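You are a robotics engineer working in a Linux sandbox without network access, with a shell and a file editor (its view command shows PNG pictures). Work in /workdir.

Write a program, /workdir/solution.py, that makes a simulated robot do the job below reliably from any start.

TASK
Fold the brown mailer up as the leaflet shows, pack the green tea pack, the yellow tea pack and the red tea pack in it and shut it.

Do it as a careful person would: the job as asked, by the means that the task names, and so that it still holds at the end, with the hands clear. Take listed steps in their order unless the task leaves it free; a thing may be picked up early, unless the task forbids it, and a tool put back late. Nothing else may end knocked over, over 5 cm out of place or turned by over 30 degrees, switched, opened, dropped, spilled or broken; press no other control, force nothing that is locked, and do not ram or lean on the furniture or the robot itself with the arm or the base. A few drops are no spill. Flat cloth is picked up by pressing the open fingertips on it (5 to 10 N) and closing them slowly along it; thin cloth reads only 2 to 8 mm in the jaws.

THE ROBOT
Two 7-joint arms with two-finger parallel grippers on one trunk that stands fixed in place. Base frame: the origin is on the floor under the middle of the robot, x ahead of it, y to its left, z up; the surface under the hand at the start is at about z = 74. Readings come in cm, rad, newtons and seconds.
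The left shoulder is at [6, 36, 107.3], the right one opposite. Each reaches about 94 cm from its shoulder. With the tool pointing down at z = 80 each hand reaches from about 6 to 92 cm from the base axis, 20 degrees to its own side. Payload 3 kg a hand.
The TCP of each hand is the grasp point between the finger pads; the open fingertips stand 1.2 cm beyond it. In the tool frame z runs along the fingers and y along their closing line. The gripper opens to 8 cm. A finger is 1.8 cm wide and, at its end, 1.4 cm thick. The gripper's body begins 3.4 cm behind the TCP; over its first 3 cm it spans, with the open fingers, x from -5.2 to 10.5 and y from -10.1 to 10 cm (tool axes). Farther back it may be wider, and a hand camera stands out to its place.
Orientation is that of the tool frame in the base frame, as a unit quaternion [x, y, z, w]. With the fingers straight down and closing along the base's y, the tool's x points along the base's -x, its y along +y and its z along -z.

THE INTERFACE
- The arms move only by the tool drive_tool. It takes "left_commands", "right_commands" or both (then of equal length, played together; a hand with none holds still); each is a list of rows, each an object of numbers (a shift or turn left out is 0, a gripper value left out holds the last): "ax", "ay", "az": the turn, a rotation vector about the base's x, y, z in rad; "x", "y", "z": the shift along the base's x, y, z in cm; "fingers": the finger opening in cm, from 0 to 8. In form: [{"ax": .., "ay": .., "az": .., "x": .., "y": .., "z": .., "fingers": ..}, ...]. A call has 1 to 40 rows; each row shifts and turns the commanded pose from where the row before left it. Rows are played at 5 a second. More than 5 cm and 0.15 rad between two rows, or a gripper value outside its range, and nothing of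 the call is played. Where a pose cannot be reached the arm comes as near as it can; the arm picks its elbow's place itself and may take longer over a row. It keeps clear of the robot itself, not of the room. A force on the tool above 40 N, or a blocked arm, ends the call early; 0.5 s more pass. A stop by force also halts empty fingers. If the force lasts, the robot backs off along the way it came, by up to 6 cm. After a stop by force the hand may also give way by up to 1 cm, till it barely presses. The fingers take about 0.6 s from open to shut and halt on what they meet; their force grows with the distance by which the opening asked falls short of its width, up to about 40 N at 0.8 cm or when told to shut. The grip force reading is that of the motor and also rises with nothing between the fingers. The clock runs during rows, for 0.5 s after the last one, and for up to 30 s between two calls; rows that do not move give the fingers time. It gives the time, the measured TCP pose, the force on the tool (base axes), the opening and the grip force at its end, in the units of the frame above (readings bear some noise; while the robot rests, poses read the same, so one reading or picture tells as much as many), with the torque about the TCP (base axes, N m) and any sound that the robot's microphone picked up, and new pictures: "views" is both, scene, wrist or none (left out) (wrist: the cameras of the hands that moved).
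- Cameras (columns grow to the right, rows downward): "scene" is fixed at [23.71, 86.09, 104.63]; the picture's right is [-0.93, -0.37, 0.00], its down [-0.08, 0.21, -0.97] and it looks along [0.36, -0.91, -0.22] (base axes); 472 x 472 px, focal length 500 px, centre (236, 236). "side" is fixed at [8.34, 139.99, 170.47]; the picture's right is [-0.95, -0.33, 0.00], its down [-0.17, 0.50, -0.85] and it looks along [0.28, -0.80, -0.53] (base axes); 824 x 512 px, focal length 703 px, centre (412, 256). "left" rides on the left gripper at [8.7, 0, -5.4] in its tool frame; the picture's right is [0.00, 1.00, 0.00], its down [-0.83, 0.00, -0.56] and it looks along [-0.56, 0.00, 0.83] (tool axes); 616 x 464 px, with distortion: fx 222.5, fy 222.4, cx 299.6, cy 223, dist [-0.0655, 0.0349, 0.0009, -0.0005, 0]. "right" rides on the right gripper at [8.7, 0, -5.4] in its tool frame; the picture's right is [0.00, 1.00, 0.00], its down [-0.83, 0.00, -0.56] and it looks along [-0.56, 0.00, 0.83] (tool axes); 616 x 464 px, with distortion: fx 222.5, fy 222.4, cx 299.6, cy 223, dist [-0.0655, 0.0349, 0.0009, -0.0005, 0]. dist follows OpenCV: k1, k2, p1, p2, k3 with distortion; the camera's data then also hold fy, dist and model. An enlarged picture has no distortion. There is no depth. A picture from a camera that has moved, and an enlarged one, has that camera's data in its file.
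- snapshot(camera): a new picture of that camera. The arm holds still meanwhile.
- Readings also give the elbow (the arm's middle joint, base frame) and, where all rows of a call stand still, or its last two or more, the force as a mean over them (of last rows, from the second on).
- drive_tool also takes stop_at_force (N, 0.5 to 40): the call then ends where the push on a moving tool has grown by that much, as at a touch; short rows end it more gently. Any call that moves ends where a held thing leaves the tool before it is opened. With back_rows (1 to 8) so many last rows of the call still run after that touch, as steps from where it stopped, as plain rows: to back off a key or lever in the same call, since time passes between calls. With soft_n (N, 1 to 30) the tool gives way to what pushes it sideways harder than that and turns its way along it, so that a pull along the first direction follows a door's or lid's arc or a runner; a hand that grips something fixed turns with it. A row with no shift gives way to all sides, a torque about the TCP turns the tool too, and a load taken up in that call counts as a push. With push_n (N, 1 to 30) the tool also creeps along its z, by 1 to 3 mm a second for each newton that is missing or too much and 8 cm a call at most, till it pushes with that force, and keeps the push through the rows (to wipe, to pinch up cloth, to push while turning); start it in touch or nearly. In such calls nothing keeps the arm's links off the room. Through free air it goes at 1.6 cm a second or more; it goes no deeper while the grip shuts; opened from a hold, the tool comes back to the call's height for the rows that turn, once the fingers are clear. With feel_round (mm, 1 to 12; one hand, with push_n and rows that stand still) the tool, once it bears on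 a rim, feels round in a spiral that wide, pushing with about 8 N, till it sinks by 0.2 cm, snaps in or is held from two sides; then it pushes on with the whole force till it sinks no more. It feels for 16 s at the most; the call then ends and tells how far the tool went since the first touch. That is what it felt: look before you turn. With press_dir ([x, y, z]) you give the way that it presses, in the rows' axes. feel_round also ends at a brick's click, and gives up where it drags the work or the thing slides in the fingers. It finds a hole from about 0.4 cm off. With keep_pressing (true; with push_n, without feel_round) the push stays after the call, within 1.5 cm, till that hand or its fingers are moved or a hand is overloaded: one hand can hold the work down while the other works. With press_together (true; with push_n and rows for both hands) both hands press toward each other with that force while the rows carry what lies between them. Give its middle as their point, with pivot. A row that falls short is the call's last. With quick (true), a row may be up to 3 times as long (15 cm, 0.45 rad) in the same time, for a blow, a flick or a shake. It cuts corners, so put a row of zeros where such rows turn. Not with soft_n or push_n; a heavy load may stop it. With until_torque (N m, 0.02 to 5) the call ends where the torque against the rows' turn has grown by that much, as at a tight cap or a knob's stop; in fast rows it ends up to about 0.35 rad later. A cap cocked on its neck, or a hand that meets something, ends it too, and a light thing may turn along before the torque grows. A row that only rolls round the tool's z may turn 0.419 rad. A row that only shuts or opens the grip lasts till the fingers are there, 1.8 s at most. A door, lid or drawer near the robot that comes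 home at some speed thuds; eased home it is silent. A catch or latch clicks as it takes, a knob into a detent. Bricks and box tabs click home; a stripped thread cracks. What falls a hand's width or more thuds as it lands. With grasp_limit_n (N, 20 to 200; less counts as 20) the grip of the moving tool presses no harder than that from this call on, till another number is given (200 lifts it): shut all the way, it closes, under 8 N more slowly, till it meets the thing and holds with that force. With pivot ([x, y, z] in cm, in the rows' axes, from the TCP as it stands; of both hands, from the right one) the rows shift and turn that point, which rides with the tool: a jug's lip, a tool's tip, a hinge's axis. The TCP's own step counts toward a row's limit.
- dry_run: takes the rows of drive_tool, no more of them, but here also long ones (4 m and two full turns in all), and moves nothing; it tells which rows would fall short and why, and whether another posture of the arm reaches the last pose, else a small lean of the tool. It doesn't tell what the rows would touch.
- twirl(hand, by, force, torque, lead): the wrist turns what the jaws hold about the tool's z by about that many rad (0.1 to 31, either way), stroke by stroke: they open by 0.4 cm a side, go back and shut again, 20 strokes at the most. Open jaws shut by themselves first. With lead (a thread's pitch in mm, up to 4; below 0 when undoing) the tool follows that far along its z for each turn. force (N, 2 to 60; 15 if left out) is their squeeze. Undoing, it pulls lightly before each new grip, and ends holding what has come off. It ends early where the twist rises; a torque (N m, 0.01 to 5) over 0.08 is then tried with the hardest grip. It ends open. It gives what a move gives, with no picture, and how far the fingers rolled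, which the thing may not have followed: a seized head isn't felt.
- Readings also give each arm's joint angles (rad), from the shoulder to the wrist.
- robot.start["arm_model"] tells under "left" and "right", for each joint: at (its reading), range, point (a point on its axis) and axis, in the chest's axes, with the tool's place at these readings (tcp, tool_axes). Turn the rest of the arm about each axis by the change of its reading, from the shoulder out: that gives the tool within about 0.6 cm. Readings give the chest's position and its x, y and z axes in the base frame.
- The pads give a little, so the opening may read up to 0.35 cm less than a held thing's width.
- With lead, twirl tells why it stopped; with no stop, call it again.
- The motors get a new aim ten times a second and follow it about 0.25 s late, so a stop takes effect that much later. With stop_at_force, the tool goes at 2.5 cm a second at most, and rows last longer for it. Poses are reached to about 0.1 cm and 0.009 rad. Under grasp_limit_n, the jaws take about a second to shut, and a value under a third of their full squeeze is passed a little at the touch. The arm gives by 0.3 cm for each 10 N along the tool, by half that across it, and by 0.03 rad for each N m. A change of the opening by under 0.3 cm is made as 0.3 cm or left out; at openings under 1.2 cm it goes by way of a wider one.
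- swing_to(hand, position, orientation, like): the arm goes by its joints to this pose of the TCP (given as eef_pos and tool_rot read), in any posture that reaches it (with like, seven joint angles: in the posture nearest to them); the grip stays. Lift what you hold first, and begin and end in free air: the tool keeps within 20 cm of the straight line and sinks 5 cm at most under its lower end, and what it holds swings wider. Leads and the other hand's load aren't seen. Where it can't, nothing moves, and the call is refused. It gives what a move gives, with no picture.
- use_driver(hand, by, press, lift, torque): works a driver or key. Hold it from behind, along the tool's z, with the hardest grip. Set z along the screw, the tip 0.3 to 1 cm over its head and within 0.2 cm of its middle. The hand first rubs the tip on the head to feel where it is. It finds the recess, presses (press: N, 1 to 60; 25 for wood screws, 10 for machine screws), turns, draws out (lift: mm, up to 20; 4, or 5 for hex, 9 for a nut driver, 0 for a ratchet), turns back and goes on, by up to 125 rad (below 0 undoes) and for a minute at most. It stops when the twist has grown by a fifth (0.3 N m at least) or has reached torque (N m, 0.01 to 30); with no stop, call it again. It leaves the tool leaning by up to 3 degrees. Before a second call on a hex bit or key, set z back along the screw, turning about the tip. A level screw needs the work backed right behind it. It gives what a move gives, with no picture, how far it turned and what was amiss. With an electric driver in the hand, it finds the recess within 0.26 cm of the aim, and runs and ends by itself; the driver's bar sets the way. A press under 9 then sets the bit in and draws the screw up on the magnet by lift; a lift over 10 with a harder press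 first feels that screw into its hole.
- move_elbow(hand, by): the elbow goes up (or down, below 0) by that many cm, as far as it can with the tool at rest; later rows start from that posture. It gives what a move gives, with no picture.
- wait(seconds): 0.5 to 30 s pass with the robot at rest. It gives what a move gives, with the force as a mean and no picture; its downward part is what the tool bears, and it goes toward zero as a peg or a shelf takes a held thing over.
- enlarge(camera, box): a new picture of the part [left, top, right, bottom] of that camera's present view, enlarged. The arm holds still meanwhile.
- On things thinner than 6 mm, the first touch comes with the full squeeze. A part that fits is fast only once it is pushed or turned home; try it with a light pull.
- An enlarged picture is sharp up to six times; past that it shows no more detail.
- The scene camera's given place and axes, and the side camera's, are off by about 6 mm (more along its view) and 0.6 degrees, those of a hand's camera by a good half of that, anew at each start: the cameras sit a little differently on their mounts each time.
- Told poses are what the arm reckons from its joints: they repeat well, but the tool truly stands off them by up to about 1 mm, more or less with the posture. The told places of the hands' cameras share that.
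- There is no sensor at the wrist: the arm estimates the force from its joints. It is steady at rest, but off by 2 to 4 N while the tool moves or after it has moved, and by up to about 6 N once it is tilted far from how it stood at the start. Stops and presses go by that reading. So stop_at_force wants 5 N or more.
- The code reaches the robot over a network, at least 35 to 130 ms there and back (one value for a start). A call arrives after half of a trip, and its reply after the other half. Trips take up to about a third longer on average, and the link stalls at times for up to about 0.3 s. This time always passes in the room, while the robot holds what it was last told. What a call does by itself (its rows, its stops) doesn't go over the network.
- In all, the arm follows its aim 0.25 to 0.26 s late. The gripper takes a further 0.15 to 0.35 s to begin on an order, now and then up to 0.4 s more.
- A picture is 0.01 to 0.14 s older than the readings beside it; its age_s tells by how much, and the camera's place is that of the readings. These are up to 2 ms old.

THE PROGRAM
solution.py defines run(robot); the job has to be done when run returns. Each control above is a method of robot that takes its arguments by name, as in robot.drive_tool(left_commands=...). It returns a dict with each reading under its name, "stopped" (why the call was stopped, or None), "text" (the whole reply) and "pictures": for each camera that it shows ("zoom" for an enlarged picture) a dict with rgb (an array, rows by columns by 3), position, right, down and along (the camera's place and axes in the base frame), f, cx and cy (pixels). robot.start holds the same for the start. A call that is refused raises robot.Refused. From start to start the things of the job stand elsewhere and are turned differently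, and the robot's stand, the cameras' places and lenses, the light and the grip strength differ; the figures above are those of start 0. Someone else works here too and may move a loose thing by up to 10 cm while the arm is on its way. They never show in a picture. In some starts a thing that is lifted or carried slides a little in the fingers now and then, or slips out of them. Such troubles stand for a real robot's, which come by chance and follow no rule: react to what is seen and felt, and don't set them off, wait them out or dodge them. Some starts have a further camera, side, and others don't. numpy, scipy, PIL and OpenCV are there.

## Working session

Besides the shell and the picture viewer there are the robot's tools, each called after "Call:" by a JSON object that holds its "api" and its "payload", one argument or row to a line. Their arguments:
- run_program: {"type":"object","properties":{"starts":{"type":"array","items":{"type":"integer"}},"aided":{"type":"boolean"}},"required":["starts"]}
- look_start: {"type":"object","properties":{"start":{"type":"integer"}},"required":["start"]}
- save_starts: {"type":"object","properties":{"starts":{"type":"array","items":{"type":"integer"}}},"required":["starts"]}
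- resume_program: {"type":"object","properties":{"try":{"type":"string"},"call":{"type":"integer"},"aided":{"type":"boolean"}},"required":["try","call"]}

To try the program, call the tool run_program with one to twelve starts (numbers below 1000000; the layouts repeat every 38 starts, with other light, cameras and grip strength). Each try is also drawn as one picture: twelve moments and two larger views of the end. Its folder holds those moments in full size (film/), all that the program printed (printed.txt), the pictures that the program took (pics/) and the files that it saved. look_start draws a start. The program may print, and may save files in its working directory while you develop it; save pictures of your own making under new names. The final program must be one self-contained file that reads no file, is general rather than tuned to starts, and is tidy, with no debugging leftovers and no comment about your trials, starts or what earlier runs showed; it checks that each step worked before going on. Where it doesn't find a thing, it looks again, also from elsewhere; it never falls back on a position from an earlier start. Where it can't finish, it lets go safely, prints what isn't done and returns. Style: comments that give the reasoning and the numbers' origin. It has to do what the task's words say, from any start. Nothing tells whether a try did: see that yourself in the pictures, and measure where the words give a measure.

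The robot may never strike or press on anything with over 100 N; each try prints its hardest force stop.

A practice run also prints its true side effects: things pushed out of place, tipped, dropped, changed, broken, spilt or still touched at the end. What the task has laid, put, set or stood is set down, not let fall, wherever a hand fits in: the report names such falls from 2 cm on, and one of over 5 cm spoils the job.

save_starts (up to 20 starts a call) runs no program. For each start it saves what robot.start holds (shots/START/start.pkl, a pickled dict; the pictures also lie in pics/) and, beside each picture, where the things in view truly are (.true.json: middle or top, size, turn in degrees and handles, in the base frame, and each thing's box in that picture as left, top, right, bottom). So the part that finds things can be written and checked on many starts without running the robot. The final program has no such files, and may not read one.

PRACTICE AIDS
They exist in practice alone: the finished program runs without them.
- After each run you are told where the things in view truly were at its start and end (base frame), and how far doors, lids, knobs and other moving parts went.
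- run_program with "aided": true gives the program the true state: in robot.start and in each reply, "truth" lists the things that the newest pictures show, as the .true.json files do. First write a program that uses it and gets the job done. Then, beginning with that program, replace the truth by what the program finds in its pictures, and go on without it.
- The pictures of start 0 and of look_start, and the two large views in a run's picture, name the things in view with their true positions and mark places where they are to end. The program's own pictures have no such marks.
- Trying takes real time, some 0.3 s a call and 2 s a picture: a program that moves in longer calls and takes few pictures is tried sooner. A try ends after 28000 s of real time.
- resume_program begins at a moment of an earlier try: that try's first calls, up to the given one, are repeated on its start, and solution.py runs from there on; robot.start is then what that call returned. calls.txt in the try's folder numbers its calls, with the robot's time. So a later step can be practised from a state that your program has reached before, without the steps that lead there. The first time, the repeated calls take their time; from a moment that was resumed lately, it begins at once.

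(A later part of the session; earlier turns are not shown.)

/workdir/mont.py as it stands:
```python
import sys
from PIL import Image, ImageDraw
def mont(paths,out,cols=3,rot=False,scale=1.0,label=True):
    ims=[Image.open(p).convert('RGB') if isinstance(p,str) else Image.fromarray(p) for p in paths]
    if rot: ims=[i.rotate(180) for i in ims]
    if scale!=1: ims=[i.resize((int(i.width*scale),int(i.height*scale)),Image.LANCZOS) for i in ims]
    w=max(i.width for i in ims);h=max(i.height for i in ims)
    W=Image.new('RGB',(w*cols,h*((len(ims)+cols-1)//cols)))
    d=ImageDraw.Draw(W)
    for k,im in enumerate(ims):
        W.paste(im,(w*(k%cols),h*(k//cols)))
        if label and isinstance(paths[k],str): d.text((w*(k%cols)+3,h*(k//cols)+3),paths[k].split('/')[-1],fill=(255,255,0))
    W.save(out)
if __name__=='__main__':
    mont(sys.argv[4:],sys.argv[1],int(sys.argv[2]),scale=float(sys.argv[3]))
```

```bash
cd /workdir && cat p6.py; cat dev.py
```

```text
# ---------------------------------------------------------------- walls

def wall_grip(F, angle, up=2.0, opening=None):
    """The left hand's jaws on the left end of the front wall, their pads this far up from its crease."""
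    return wall_frame(F, -1, angle).at((-8.85, -WALL_Y - up, HALF), turn(EX, 90) * tool(-EX), (0, 0, 0.3), opening)


def raise_walls(job):
    """Stand the front and the back wall up, and leave both in the left hand's keeping.

    Neither can be overbent far enough to stand alone. The right hand raises each by its ear; the
    left one pinches the front wall so deep that the end of its body lies on the back wall's ear.
    """
    F, front, back = job.F, (1, -1), (1, 1)
    # Both wrists will lean toward the robot. With the elbows up they would pass through the
    # straight position, where two joints have to spin against each other.
    job.settle('left', ELBOW_OUT)
    job.settle('right', ELBOW_IN)
    rest = job.angles.get(('wall', -1), 0)
    job.approach({'right': ear_grip(F, front, 22, rest, back=3.5, opening=5)})
    take_ear(job, 'right', F, front, 22, rest)
    job.angles['wall', -1] = 65
    job.go({'right': [ear_grip(F, front, 22, a) for a in steps(rest, 66, 5)]})
    job.hover({'left': wall_grip(F, 65, 9, 2)})
    job.go({'left': wall_grip(F, 65, 9)})
    job.go({'left': wall_grip(F, 65)}, step=1)
    job.pinch('left', 'front wall')
    leave_ear(job, 'right', F, front, 22, 66)
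    job.lift(['right'], 14)
    job.go({'left': [wall_grip(F, a) for a in steps(65, 83, 4)]})
    job.angles['wall', -1] = 83

    # The wrist cannot follow the back wall all the way in one grip. Held at 58 degrees it rests at 30.
    rest = job.angles.get(('wall', 1), 0)
    ready = ear_grip(F, back, 38 if rest < 25 else 68, rest, back=3.5, opening=5)
    job.hover({'right': ready})
    job.go({'right': ready})
    job.angles['wall', 1] = 90
    if rest < 25:
        take_ear(job, 'right', F, back, 38, rest)
        job.go({'right': [ear_grip(F, back, 38, a) for a in steps(rest, 58, 5)]})
        job.wait(4)
        rest = 30
        job.go({'right': [ear_grip(F, back, 38, a) for a in steps(58, rest, 5)]})
        job.grip('right', 2.5)
    take_ear(job, 'right', F, back, 68, rest)
    job.go({'right': [ear_grip(F, back, 68, a) for a in steps(rest, 92, 4)]})

    job.go({'left': wall_grip(F, 94)}, swing=0.05, rest=2)
    job.angles['wall', -1] = 92
    leave_ear(job, 'right', F, back, 68, 92)


def roll_side(job, side):
    """Take a side's strip up by its end and roll it over the ears, till the jaws are astride it."""
    hand, F = hand_at(side), job.F
    flap = Flap(F, (side * SIDE_X, -0.5), side, SIDE_LENGTH, opening=6)
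    job.hover({hand: flap.ready()})
    for _ in range(5):
        job.go({hand: [raised(flap.ready(), 8), flap.ready()]})
        flap.raise_edge(job, hand, 5.5, 3.6)
        # The strip bends at all three creases at once; the wrist leans out to keep its body off the end.
        job.go({hand: [flap.under(a, np.interp(a, (20, 45), (11.5, 10.7)), np.interp(a, (20, 40, 70, 90), (-2, 22, 22, 12)))
                       for a in steps(20, 88, 4)]}, step=1)
        view = job.view(hand)
        where_it_lay = F([(side * X, Y, 0) for X in range(17, 22) for Y in range(-5, 6)])
        job.share = np.nanmean(view.sample(view.mask('brown'), view.project(where_it_lay), np.nan))
        if job.share < 0.4:
            break
    else:
        raise Trouble(f'the strip on the {hand} does not come up')
    # The outer wall now lies against the ears, and the inner one turns about their top edge.
    job.go({hand: [flap.under(a, 4.4, np.interp(a, (90, 150), (12, 0)), (-0.5, 5.95))
                   for a in steps(90, 180, 8)]}, step=1)
    job.go({hand: [F.at((side * X, -0.5, z), tool(-EY)) for X, z in ((9.23, 4.5), (9.49, 3.2), (9.49, 2.6))]}, step=0.5)


def lock_side(job, side):
    """Squeeze the rolled side together and press it down, till its two tabs click into the floor's slots."""
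    hand = hand_at(side)

    def press(z, outward=0, opening=None):
        """The gripper's body meets the top strip at 1.65 and presses 26 N harder for each cm more,
        which bends the arm backward."""
        point = (side * (9.45 + outward), -0.5 - 0.17 * max(0, 1.65 - z), z)
        job.go({hand: job.F.at(point, tool(-EY), TIP, opening)}, step=0.12, rest=2, feel=True)

    job.clicks = 0
    press(2.1)
    for outward, depth in ((0.75, 0.6), (0.65, 0.35), (0.95, 0.35), (0.5, 0.15)):
        # The three plies are 1 cm thick; this squeeze drags the tabs over the floor to their slots.
        job.grip(hand, 0.7)
        press(0.9)
        # The outer finger's friction takes most of that push, so the inner one now holds the wall alone.
        job.grip(hand, 1.6)
        press(2.1)
        press(2.1, outward)
        press(depth, outward)
        if job.angles['wall', -1] > 90:     # the top strip may have landed on it
            job.go({'left': wall_grip(job.F, 89)}, swing=0.008, feel=True)
            job.angles['wall', -1] = 90
        press(2.1)
        job.resync(hand)
        if job.clicks > 1:
            break
    if not job.clicks:
        raise Trouble(f'the tabs on the {hand} have not clicked home')
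    job.grip(hand, 6)
    job.angles.update({(name, side): 90 for name in ('outer', 'top', 'inner')})


def change_hands(job):
    """The right side keeps both walls up; the right hand takes the box so that the left is free."""
    def hold(back=0, opening=None):
        return job.F.at((7.2, -WALL_Y, 3.9), tool(EX, 10), (0, 0, back), opening)

    job.hover({'right': hold(5, 3)})
    job.go({'right': hold(5)})
    job.go({'right': hold()}, step=1)
    job.pinch('right', 'front wall')
    if job.holds_card('left'):
        job.grip('left', 3)
    job.angles['wall', -1] = 90


def turn_ear_in(job):
    """Sweep the left front ear round with one finger of the open jaws, again to spring back from 156 degrees."""
    def behind(angle, off=0):
        along, outward = vec(-cosd(angle), sind(angle), 0), vec(-sind(angle), -cosd(angle), 0)
        off += HALF + abs(outward) @ (FINGER / 2, 0.9, 0)       # the fingertip is 1.8 cm wide
        finger = vec(-EAR_X, -WALL_Y, 2.5) + 3.8 * along + off * outward
        return job.F.at(finger - (3 + FINGER / 2) * EX, tool(-EY), TIP, 6)

    job.hover({'left': behind(0, 1.5)})
    job.go({'left': [raised(behind(0, 1.5), 6), behind(0, 1.5)]}, step=2)
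    job.go({'left': [behind(a) for a in steps(0, 156, 8)]})
    job.wait(4)
    job.go({'left': [behind(a) for a in steps(156, 70, 10)]})
    job.angles['ear', -1, -1] = 90


def fold_next(job):
    """The next step toward the open box; False once it stands."""
    if ('inner', 1) in job.angles:
        job.look()
    else:
        walls = [wall for wall in (('wall', -1), ('wall', 1)) if wall in job.angles]
        job.look(walls)
        if all(job.angles[wall] < 10 for wall in walls) and lay_out(job):
            return True
        raise_walls(job)
        roll_side(job, 1)
        lock_side(job, 1)
    change_hands(job)
    if ('ear', -1, -1) not in job.angles:
        turn_ear_in(job)
    roll_side(job, -1)
    lock_side(job, -1)
    job.grip('right', 3)
    return False


def pack_next(job):
    """Put the next pack in; False if all are in."""
    job.face()
    job.locate(job.views, ['lid'])
    job.packed = [c for c in PACKS if is_packed(job, c)]
    waiting = [c for c in PACKS if c not in job.packed]
    if waiting:
        job.search(partial(job.find_pack, waiting[0]), [job.view(h) for h in HANDS])
        put_in(job, waiting[0])
    return bool(waiting)


# ---------------------------------------------------------------- lid

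def lid_frame(F, lid):
    """The upright lid tipped forward by this angle."""
    return F.about(LID_HINGE, EX, lid)


def tuck_frame(F, lid, tuck):
    return lid_frame(F, lid).about(LID_HINGE + LID_LENGTH * EZ, EX, tuck)


def on_lid(lid, r):
    """The point of the lid's outer face r short of the ridge between lid and tuck."""
    return lid_frame(ORIGIN, lid)(LID_HINGE + (0, HALF, LID_LENGTH - r))


def on_tuck(lid, tuck, r, off=HALF):
    """The point of the tuck's outer face r beyond that ridge."""
    return tuck_frame(ORIGIN, lid, tuck)(LID_HINGE + (0, off, LID_LENGTH + r))


def tuck_grip(F, side, lid=0, tuck=0, back=0, opening=None):
    """Jaws on the tuck's end, toward this side of the box and the camera toward the other."""
    return tuck_frame(F, lid, tuck).at(LID_HINGE + (4 * side, 0, LID_LENGTH + 3.9), tool(-side * EX), (0, 0, back), opening)


def take_tuck(job, side):
    hand = hand_at(-side)
    job.approach({hand: tuck_grip(job.F, side, back=4, opening=6)})
    job.go({hand: tuck_grip(job.F, side)}, step=1.5)
    job.pinch(hand, 'tuck')
    return hand


def fold_wing(job, side):
    """Sweep a wing round with a level hand and squeeze it against the lid: from 158 degrees it
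    springs back to 92 and so passes between the wall and the packs. The other hand holds the lid meanwhile."""
    hand, F, gap = hand_at(side), job.F, 3.4

    def pad(x, y, opening=None):
        """The tip of the front finger's pad x outward and y back from the wing's crease."""
        return F.at(LID_HINGE + (side * (WING_X + x), y + gap / 2, 6.3), tool(-side * EX, 85, side * EX), TIP, opening)

    def behind(angle, r):
        """The front finger's back against the wing at this angle."""
        return pad(r * cosd(angle) + HALF * sind(angle), FINGER - r * sind(angle) + HALF * cosd(angle))

    holder = take_tuck(job, side)
    job.go({holder: tuck_grip(F, side, back=-0.1)})     # a little weight on the box, or it slides
    job.fly({hand: pad(14, 3, gap)})
    job.go({hand: pad(3.9, 2.3)})
    job.go({hand: [behind(a, np.interp(a, (0, 40), (3.9, 4.3))) for a in steps(0, 90, 7)]}, step=1)
    job.go({hand: [pad(-1.4, -2.8), pad(-2.9, -2.15)]}, step=0.6)
    job.grip(hand, 1.6)
    job.wait(4)
    job.grip(hand, gap)
    job.go({hand: [pad(-1.4, -2.8), pad(1.5, -2.95)]}, step=0.6)
    job.go({hand: pad(14, -1)})
    job.fly({hand: home(hand)})
    job.grip(holder, 6)
    job.angles['wing', side] = 92


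def start_tuck(job):
    """Bend the tuck as far as a pinching wrist can: from 50 degrees it springs back to 25."""
    hand = take_tuck(job, -1)
    pressed = Frame(job.F.p - 0.35 * EZ, job.F.R)       # about 12 N down keep the light box from sliding
    job.go({hand: [tuck_grip(pressed, -1, 0, a) for a in steps(0, 50, 5)]})
    job.wait(3)
    job.go({hand: [tuck_grip(pressed, -1, 0, a) for a in steps(50, 28, 5)]})
    job.grip(hand, 5)
    job.go({hand: tuck_grip(job.F, -1, 0, 28, back=5)})
    job.angles['tuck'] = 25


def crease_tuck(job):
    """Press the tuck on to 98 degrees under the gripper's body; it rests at 55.

    A push from straight above runs down the upright lid and so cannot shift the box.
    """
    def roof(lid, tuck, lean, up=0):
        """The body on the tuck, the shut fingers half a centimetre in front of its end."""
        card = [on_tuck(lid, tuck, r, off) for r in np.linspace(0, TUCK_LENGTH, 27) for off in (HALF, -HALF)]
        leaning = turn(EX, lean)
        _, y, z = leaning.inv().apply(card + [on_lid(lid, 0)]).T
        tips = z.max() - PALM + up
        # The fingers' backs thicken toward the body.
        front = (y - np.interp(z - tips, (0, 1.5, 4.25), (FINGER, 1.43, 2.48))).min() - 0.5 - 0.4 * up
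        return job.F.at(leaning.apply((0, front, tips)), leaning * tool(-EX), TIP, 0)

    job.approach({'left': roof(2, 25, 0, 2.5)})
    job.go({'left': roof(2, 25, 0, 0.3)}, step=0.6)
    job.go({'left': [roof(*x) for x in path((2, 25, 0), (4, 60, 0), (4, 98, 12))]}, step=0.8)
    job.wait(3)
    job.go({'left': [roof(*x) for x in path((4, 98, 12), (3, 50, 0), size=8)]})
    job.angles['tuck'] = 55


def shut_lid(job):
    """Take the ridge between open jaws and carry the tuck inside the front wall.

    The tuck's end clears that wall only from 102 degrees on, and its spring against the wall is what
    keeps the lid shut, so it is bent to 110 and no more. The front fingertip bends it while the lid
    is still steep and the push goes downward; then the rear one takes over the lid.
    """
    F, gap, rear = job.F, 6.5, 6.6

    def jaws(point, lean, y, opening=None):
        """The point between the fingertips y behind their middle, on this point of the mailer."""
        leaning = turn(EX, lean)
        return F.at(point - y * leaning.apply(EY), leaning * tool(EX), TIP, opening)

    def astride(lid, front):
        """The tuck's angle and the hand's lean with both fingertips touching."""
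        tuck = brentq(lambda t: np.linalg.norm(on_lid(lid, rear) - on_tuck(lid, t, front)) - gap, 60, 150)
        _, y, z = on_lid(lid, rear) - on_tuck(lid, tuck, front)
        return tuck, np.degrees(np.arctan2(z, y))

    lid, tuck = job.angles['lid'], job.angles['tuck']
    bent, lean = astride(30, 3.7)
    job.approach({'right': jaws(on_tuck(lid, tuck, 3.7, 2.5), lean, -gap / 2, gap)})
    job.go({'right': jaws(on_tuck(lid, tuck, 3.7), lean, -gap / 2)}, step=0.5)
    job.go({'right': [jaws(on_tuck(*x, 3.7), lean, -gap / 2)
                     for x in path((lid, tuck), (max(lid, 10), 85), (30, bent))]}, step=0.8)
    # Letting the front fingertip creep up the tuck keeps the rear one loaded, and the box pressed down.
    job.go({'right': [jaws(on_lid(a, rear), astride(a, front)[1], gap / 2)
                     for a, front in path((30, 3.7), (45, 3.2), (60, 2.8), (73, 2.4), size=2)]}, step=0.8)
    lean = astride(73, 2.4)[1]
    job.go({'right': jaws(on_lid(74, rear), lean, 4, 8)}, step=0.25, rest=3)
    job.go({'right': [jaws(on_lid(a, rear), lean * (90 - a) / 16, 4) for a in steps(74, 93, 2)]})
    job.wait(5)
    job.lift(['right'], 14)
    job.angles.update(lid=90, tuck=90)


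def close_next(job):
    """The next step toward the shut mailer; False once it is shut."""
    job.face()
    if job.angles['lid'] > 80:
        job.measure('lid', range(20, 96, 2))
    job.locate(job.views, ['lid'])
    if job.angles['lid'] > 80:
        return False
    flat = [side for side in (1, -1) if job.measure(('wing', side), range(0, 125, 4)) < 80]
    tuck = job.measure('tuck', range(0, 95, 3))
    if flat:
        fold_wing(job, flat[0])
    elif tuck < 15:
        start_tuck(job)
    elif tuck < 42:
        crease_tuck(job)
    else:
        shut_lid(job)
    return True


# ---------------------------------------------------------------- the job

def put_back(job):
    """Take a pack that is still in the jaws back the way it came, and set it down."""
    if job.load and job.opening(job.load[0]) > 2:
        hand, trail = job.load
        job.go({hand: trail[max(nearest(trail, job.aim[hand][0]), 1):0:-1]})
        lower(job, hand, trail[0])
        release(job, hand)
    job.load = None


def withdraw(job):
    """Draw the hands back along their fingers. One that pinches the mailer goes last and opens wide,
    since the friction of a wall that springs against a finger would lift it."""
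    for hand in sorted(HANDS, key=job.holds_card):
        if job.holds_card(hand):
            job.grip(hand, 8)
        p, R = job.aim[hand]
        if p[2] < TABLE + job.ceiling():
            job.go({hand: (p - 6 * R.apply(EZ), None)}, step=1.5)


def let_go(job):
    """Free both hands without dropping or dragging anything, and take them home."""
    for step in (put_back, withdraw, Job.park):
        for _ in range(2):
            with suppress(Trouble):
                step(job)
                break


def persist(job, step):
    """Repeat a step till it says that nothing is left; after trouble it starts from a new look."""
    troubles = 0
    for _ in range(30):
        try:
            if not step(job):
                return
        except Trouble as trouble:
            troubles += 1
            if troubles > 6:
                raise
            print(f'Trying again, as {trouble}.')
            let_go(job)
    raise Trouble('it does not come out as it should')


STAGES = (('finding the blank', Job.survey), ('folding the box', fold_next),
          ('packing the tea', pack_next), ('shutting the lid', close_next))


def run(robot):
    job = Job(robot)
    for i, (_, step) in enumerate(STAGES):
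        try:
            persist(job, step)
        except Trouble as trouble:
            let_go(job)
            print(f'Stopped, as {trouble}. Not done:', ', '.join(name for name, _ in STAGES[i:]))
            return
    print('The mailer is folded, packed and shut.')
import pickle
np.set_printoptions(precision=2,suppress=True,legacy='1.25')
def note(*a):
    with open('notes.txt','a') as f: print(*a,file=f)
def short(name): return ''.join(w[0] for w in name.split()[2:]).upper()
class Dev(Job):
    def __init__(s,robot):
        s.n=0; s.T={}; s.stage=0
        if STATE: robot.start.update({k:v for k,v in MODEL.items() if k not in robot.start})
        super().__init__(robot); s.upd(robot.start)
        if STATE:
            s.n=N0; s.stage,F,s.angles,s.table,cams,s.packed=STATE; s.F=Frame.flat(*F)
            for c,(m,t) in zip(s.cameras.values(),cams): c.mount=vec(*m); c.table_tone=vec(*t)
    def dump(s):
        if s.F and s.table:
            with open('states.txt','a') as f: print(s.n,(s.stage,(*map(float,s.F.p[:2]),float(s.F.yaw)),{k:float(v) for k,v in s.angles.items()},tuple(map(float,s.table)),[(c.mount.tolist(),c.table_tone.tolist()) for c in s.cameras.values()],s.packed),file=f)
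    def upd(s,r):
        tr=r.get('truth')
        if isinstance(tr,dict): tr=tr.get('things',tr)
        for t in tr or []:
            o=s.T.get(t['name']); s.T[t['name']]=dict(t,n=s.n)
            if o and ('pack' in t['name'] or t['name']=='brown mailer') and np.linalg.norm(np.subtract(o['centre'],t['centre']))>1: note(s.n,'moved',t['name'],o['centre'],t['centre'],t['yaw'],t.get('tilt'))
    def call(s,name,**k):
        s.n+=1; r=super().call(name,**k); s.upd(r); s.dump()
        with open('log.txt','a') as f: f.write('#### %d %s\n%s\n'%(s.n,name,r['text']))
        for l in r['text'].split('\n'):
            if l.startswith(('heard','stopped')) or 'out of reach' in l: note(s.n,'~',l[:150])
        return r
    def resync(s,h):
        d=s.pose(h)[0]-s.aim[h][0]
        if np.linalg.norm(d)>.2: note(s.n,'drift',h[0],d)
        super().resync(h)
    def hinges(s): return ' '.join('%s=%.0f'%(short(n),t['now']) for n,t in sorted(s.T.items()) if 'now' in t and t['n']>=s.n-1 and abs(t['now'])>1.5)
    def ang(s,tag,hands=HANDS):
        for h in hands: s.call('snapshot',camera=h)
        note(s.n,tag,s.hinges(),s.off(),*[vec(*s.reading[h+'_wrist_force']).round() for h in HANDS])
    def off(s):
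        m=s.T.get('brown mailer'); return 'off %s %.1f'%(s.F.local(vec(*m['centre']))[:2],wrap(m['yaw']-s.F.yaw)) if m else ''
    def locate(s,views,loose=(),cameras=()):
        try: super().locate(views,loose,cameras)
        finally:
            if s.F: note(s.n,'locate q%.2f'%s.share,s.F.p[:2],'%.1f'%s.F.yaw,s.off(),*['%s=%.0f'%(k,s.angles.get(k,0)) for k in loose],s.hinges(),*[c.mount*[1,1,1,57,57,57] for c in cameras])
    def measure(s,crease,choices):
        a=super().measure(crease,choices)
        if a: note(s.n,'measure',crease,a)
        return a
    def confirm(s,hands):
        try: super().confirm(hands)
        finally: note(s.n,'confirm %.2f'%s.share)
    def find_pack(s,c,views,lying=None):
        F=super().find_pack(c,views,lying); t=s.T.get(c+' tea pack')
        note(s.n,'pack',c,F.p[:2],'q%.2f'%s.share,s.packs[c][1]['z'],*(('off',F.local(vec(*t['centre']))[:2],'%.0f'%(wrap(2*(t['yaw']-F.yaw))/2)) if t else ())); return F
def traced(f):
    def g(job,*a,**k):
        note(job.n,'>>',f.__name__,*a); r=f(job,*a,**k)
        if f.__name__=='roll_side': note(job.n,'lay%.2f'%job.share)
        if f.__name__=='lock_side':
            job.call('snapshot',camera=hand_at(a[0])); note(job.n,'top%.0f'%job.T.get('brown mailer %s wall top'%hand_at(a[0]),{}).get('now',-1),'bw%.0f'%job.T.get('brown mailer back wall',{}).get('now',-1))
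        return r
    return g
for name in 'set_aside put_in fold_ear slide_blank raise_walls roll_side lock_side change_hands turn_ear_in fold_wing start_tuck crease_tuck shut_lid let_go'.split(): globals()[name]=traced(globals()[name])
UPTO=9
def run(robot):
    job=Dev(robot)
    for i,(what,step) in enumerate(STAGES[:UPTO]):
        if i<job.stage: continue
        job.stage=i; job.dump(); note(job.n,'== stage',i,job.table)
        try: persist(job,step)
        except Trouble as e: let_go(job); print('STOP',job.n,what,e); return
    print('done',job.n)
def tab(job,side,tag):
    h=hand_at(side); job.call('snapshot',camera=h); T=job.T; g=lambda k:T.get('brown mailer %s %s'%(h,k),{}).get('now',np.nan)
    o,t,i=g('outer wall'),g('wall top'),g('inner wall'); p,R=job.pose(h); F=job.F
    print('%s o%.1f t%.1f i%.1f tab %.2f %.2f e%.0f/%.0f w%.0f/%.0f'%(tag,o,t,i,9.83+5.8*cosd(o)+.68*cosd(o+t)+5.79*cosd(o+t+i),.15+5.8*sind(o)+.68*sind(o+t)+5.79*sind(o+t+i),g('front ear'),g('back ear'),*[T.get('brown mailer %s wall'%k,{}).get('now',np.nan) for k in('front','back')]),
          F.local(p+R.apply(TIP)),F.R.inv().apply(job.reading[h+'_wrist_force']).round(),job.clicks or '')
```

```bash
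cd /workdir; ls; ls runs | tail -30
```

```text
avg.npy
core.py
cs.py
ctl.py
dev.py
e.py
e_ch.py
e_lock.py
e_scan.py
e_show.py
e_sq.py
e_sq2.py
e_tab.py
f2.py
f3.py
fake.py
fl.py
kin.py
lg.py
lib0.py
links.py
loc.py
log.txt
m1.png
m2.png
mk
model.py
mont.py
nv.py
old
p1.py
p2.py
p3.py
p4.py
p5.py
p6.py
pics
pm.py
runs
rv.py
scan.py
see.py
shots
solution.py
stages.py
stages_063.py
start0
summ.py
t.py
t2.py
t3.py
t_all.py
vis.py
101_start6
102_start40
103_start6
104_start6
105_start6
106_start6
107_start6
108_start6
109_start13
109_start15
109_start17
109_start18
109_start20
109_start21
110_start18
111_start18
112_start18
113_start18
114_start13
114_start15
114_start17
114_start20
115_start18
115_start21
115_start22
115_start23
115_start24
115_start27
115_start28
115_start29
```

```bash
cd /workdir && cat rv.py nv.py; ./mk dev; tail -3 solution.py | cut -c1-100; ls runs/115_start18 runs/115_start18/pics | head -30
```

```text
"""offline views of a run: from rv import *; j=job_at('069_26',n); v=view_at('069_26',n,j)"""
import re,glob,json,pickle,sys
from PIL import Image
exec(''.join(open('/workdir/p%d.py'%i).read() for i in range(1,7)))
from mont import mont
np.set_printoptions(precision=2,suppress=True,legacy='1.25')
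def rdir(run): return glob.glob('/workdir/runs/'+run.replace('_','_start'))[0]
_L={}
def calls(run):
    if run not in _L:
        out={}; last=None; pics=sorted((p for p in glob.glob(rdir(run)+'/pics/*.png') if '/000_' not in p),key=lambda p:int(p.split('/')[-1].split('_')[0])); k=0
        B=open(rdir(run)+'/log.txt').read().split('#### ')[1:]; ns=sum(b.split()[1]=='snapshot' for b in B); pics=pics[-ns:]
        for b in B:
            n=int(b.split()[0])
            if 'eef_pos' in b: last={m[1]:eval(m[2]) for m in re.finditer(r'^((?:left|right)_[\w ]+): (.*)$',b,re.M)}
            out[n]=[last,None]
            if b.split()[1]=='snapshot': out[n][1]=pics[k]; k+=1
        _L[run]=out
    return _L[run]
class R0:
    Refused=KeyError
    def __init__(s): s.start=pickle.load(open('/workdir/shots/0/start.pkl','rb'))
def job_at(run,n):
    j=Job(R0()); S=[l for l in open(rdir(run)+'/states.txt') if int(l.split()[0])<=n][-1]
    _,F,j.angles,j.table,cams,j.packed=eval(S.split(' ',1)[1])[:6]; j.F=Frame.flat(*F)
    for c,(m,t) in zip(j.cameras.values(),cams): c.mount=vec(*m); c.table_tone=vec(*t)
    return j
def view_at(run,n,j):
    r,p=calls(run)[n]; h=p.split('_')[-1][:-4]; pic=json.load(open(p[:-3]+'json')); pic['rgb']=np.array(Image.open(p).convert('RGB'))
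    v=View(pic,j.cameras[h],Frame(r[h+'_eef_pos'],Rot.from_quat(r[h+'_tool_rot'])),r[h+'_opening'])
    v.rgb=cv2.undistort(pic['rgb'],vec((v.f[0],0,v.c[0]),(0,v.f[1],v.c[1]),(0,0,1)),vec(*pic['dist'])); v.hand=h; return v
def draw(v,j,angles=None,zoom=2.5,size=(220,170),colours=('brown',),gain=1):
    c=v.project(j.F((0,3,6))); x0,y0=int(np.clip(c[0]-size[0]/2,0,616-size[0])),int(np.clip(c[1]-size[1]/2,0,464-size[1]))
    crop=lambda a:cv2.resize(a[y0:y0+size[1],x0:x0+size[0]],None,fx=zoom,fy=zoom,interpolation=cv2.INTER_LINEAR)
    im=np.clip(crop(v.rgb).astype('f4')*gain,0,255).astype('u1')
    for k in colours: cv2.drawContours(im,cv2.findContours((crop(v.mask(k))>.5).astype('u1'),cv2.RETR_LIST,1)[0],-1,(255,255,255))
    for panel in mailer(angles or j.angles):
        px=v.hull(j.F,panel)[1]
        if len(px): cv2.polylines(im,[np.rint((px-(x0,y0)+.5)*zoom).astype('i4')],True,(0,255,255))
    return im
"""nv.py RUN[_START] [fromcall] [-a|-m]: compact digest of each start of a run"""
import sys,glob,re
S={'set_aside':'as','put_in':'in','fold_ear':'ear','slide_blank':'slide','raise_walls':'walls','roll_side':'roll','lock_side':'lock','change_hands':'ch','turn_ear_in':'ear4','fold_wing':'wing','start_tuck':'t1','crease_tuck':'t2','shut_lid':'shut'}
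for d in sorted(glob.glob('runs/%s*'%sys.argv[1].replace('_','_start')) if '_' not in sys.argv[1] else ['runs/'+sys.argv[1].replace('_','_start')]):
    out=['## '+d[5:]]; A=int(sys.argv[2]) if len(sys.argv)>2 and sys.argv[2][0]!='-' else 0; last=None; seen={}
    for l in open(d+'/notes.txt'):
        l=re.sub(r'\s+',' ',l).replace('[ ','[').replace(' ]',']').replace(', ',',').strip(); n,k=l.split()[:2]
        if int(n)<A: continue
        if '-a' in sys.argv: out.append('\n'+l[:170]); continue
        if k=='>>': w=l.split('>> ')[1].split(); out.append('%s:%s%s'%(n,S.get(w[0],w[0].upper()),w[1][:1] if len(w)>1 and w[1][0]!='[' else ''))
        elif k=='==' and ' 1 ' in l: out.append(l.split(' 1 ')[-1])
        elif k=='confirm': out.append('c'+l.split()[2][1:] if float(l.split()[2])<.85 else '')
        elif k=='locate':
            q=float(re.search(r'q(\S+)',l)[1]); m=re.search(r'off \[(\S+) (\S+)\] (\S+)',l)
            if q<.78: out.append('q%.2f'%q)
            if m and (max(abs(float(m[1])),abs(float(m[2])))>.3 or abs(float(m[3]))>1) and int(n)>9: out.append(m[0])
            for a,v in re.findall(r'\b([A-Z]+)=(\S+)',l):
                v=int(v)
                if abs(seen.get(a,0)-v)>2 and not (88<=v<=93 and a!='L') and not (a=='TF' and (15<=v<=20 or 50<=v<=58)): out.append('%s=%d'%(a,v))
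                seen[a]=v
        elif k=='measure': out.append(l.split('measure ')[1].replace("'",'').replace(' ','') if 'lid' in l or 'wall' in l else '')
        elif k=='pack':
            m=re.search(r'off \[(\S+) (\S+)\]',l)
            out.append(l[len(n)+6:][:60] if float(re.search(r'q(\S+)',l)[1])<.7 or ' 3.0' not in l else '')
        elif k=='moved': out.append('' if '-m' not in sys.argv else l[len(n):].replace(' tea pack',''))
        elif k=='~': out.append('' if 'as much as was asked' in l else 'cc' if l.endswith('heard: click,click') else '!%s %s'%(n,re.sub(r'stopped in row \d+ |the force on the tool passed its limit at |\(the readings.*|; the commanded.*| hand','',l[len(n)+3:])[:50]))
        elif k=='drift' or k=='==' or k=='lay0.00': pass
        else: out.append(l[:200])
    print(' '.join(o for o in out if o).replace(' \n','\n'))
    o,t,i=g('outer wall'),g('wall top'),g('inner wall'); p,R=job.pose(h); F=job.F
    print('%s o%.1f t%.1f i%.1f tab %.2f %.2f e%.0f/%.0f w%.0f/%.0f'%(tag,o,t,i,9.83+5.8*cosd(o)+.68
          F.local(p+R.apply(TIP)),F.R.inv().apply(job.reading[h+'_wrist_force']).round(),job.clicks 
runs/115_start18:
calls.txt
film
film.png
log.txt
notes.txt
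pics
printed.txt
solution.py
states.txt

runs/115_start18/pics:
000_left.json
000_left.png
000_right.json
000_right.png
000_scene.json
000_scene.png
000_side.json
000_side.png
004_left.json
004_left.png
005_right.json
005_right.png
008_left.json
008_left.png
009_right.json
009_right.png
011_left.json
011_left.png
```

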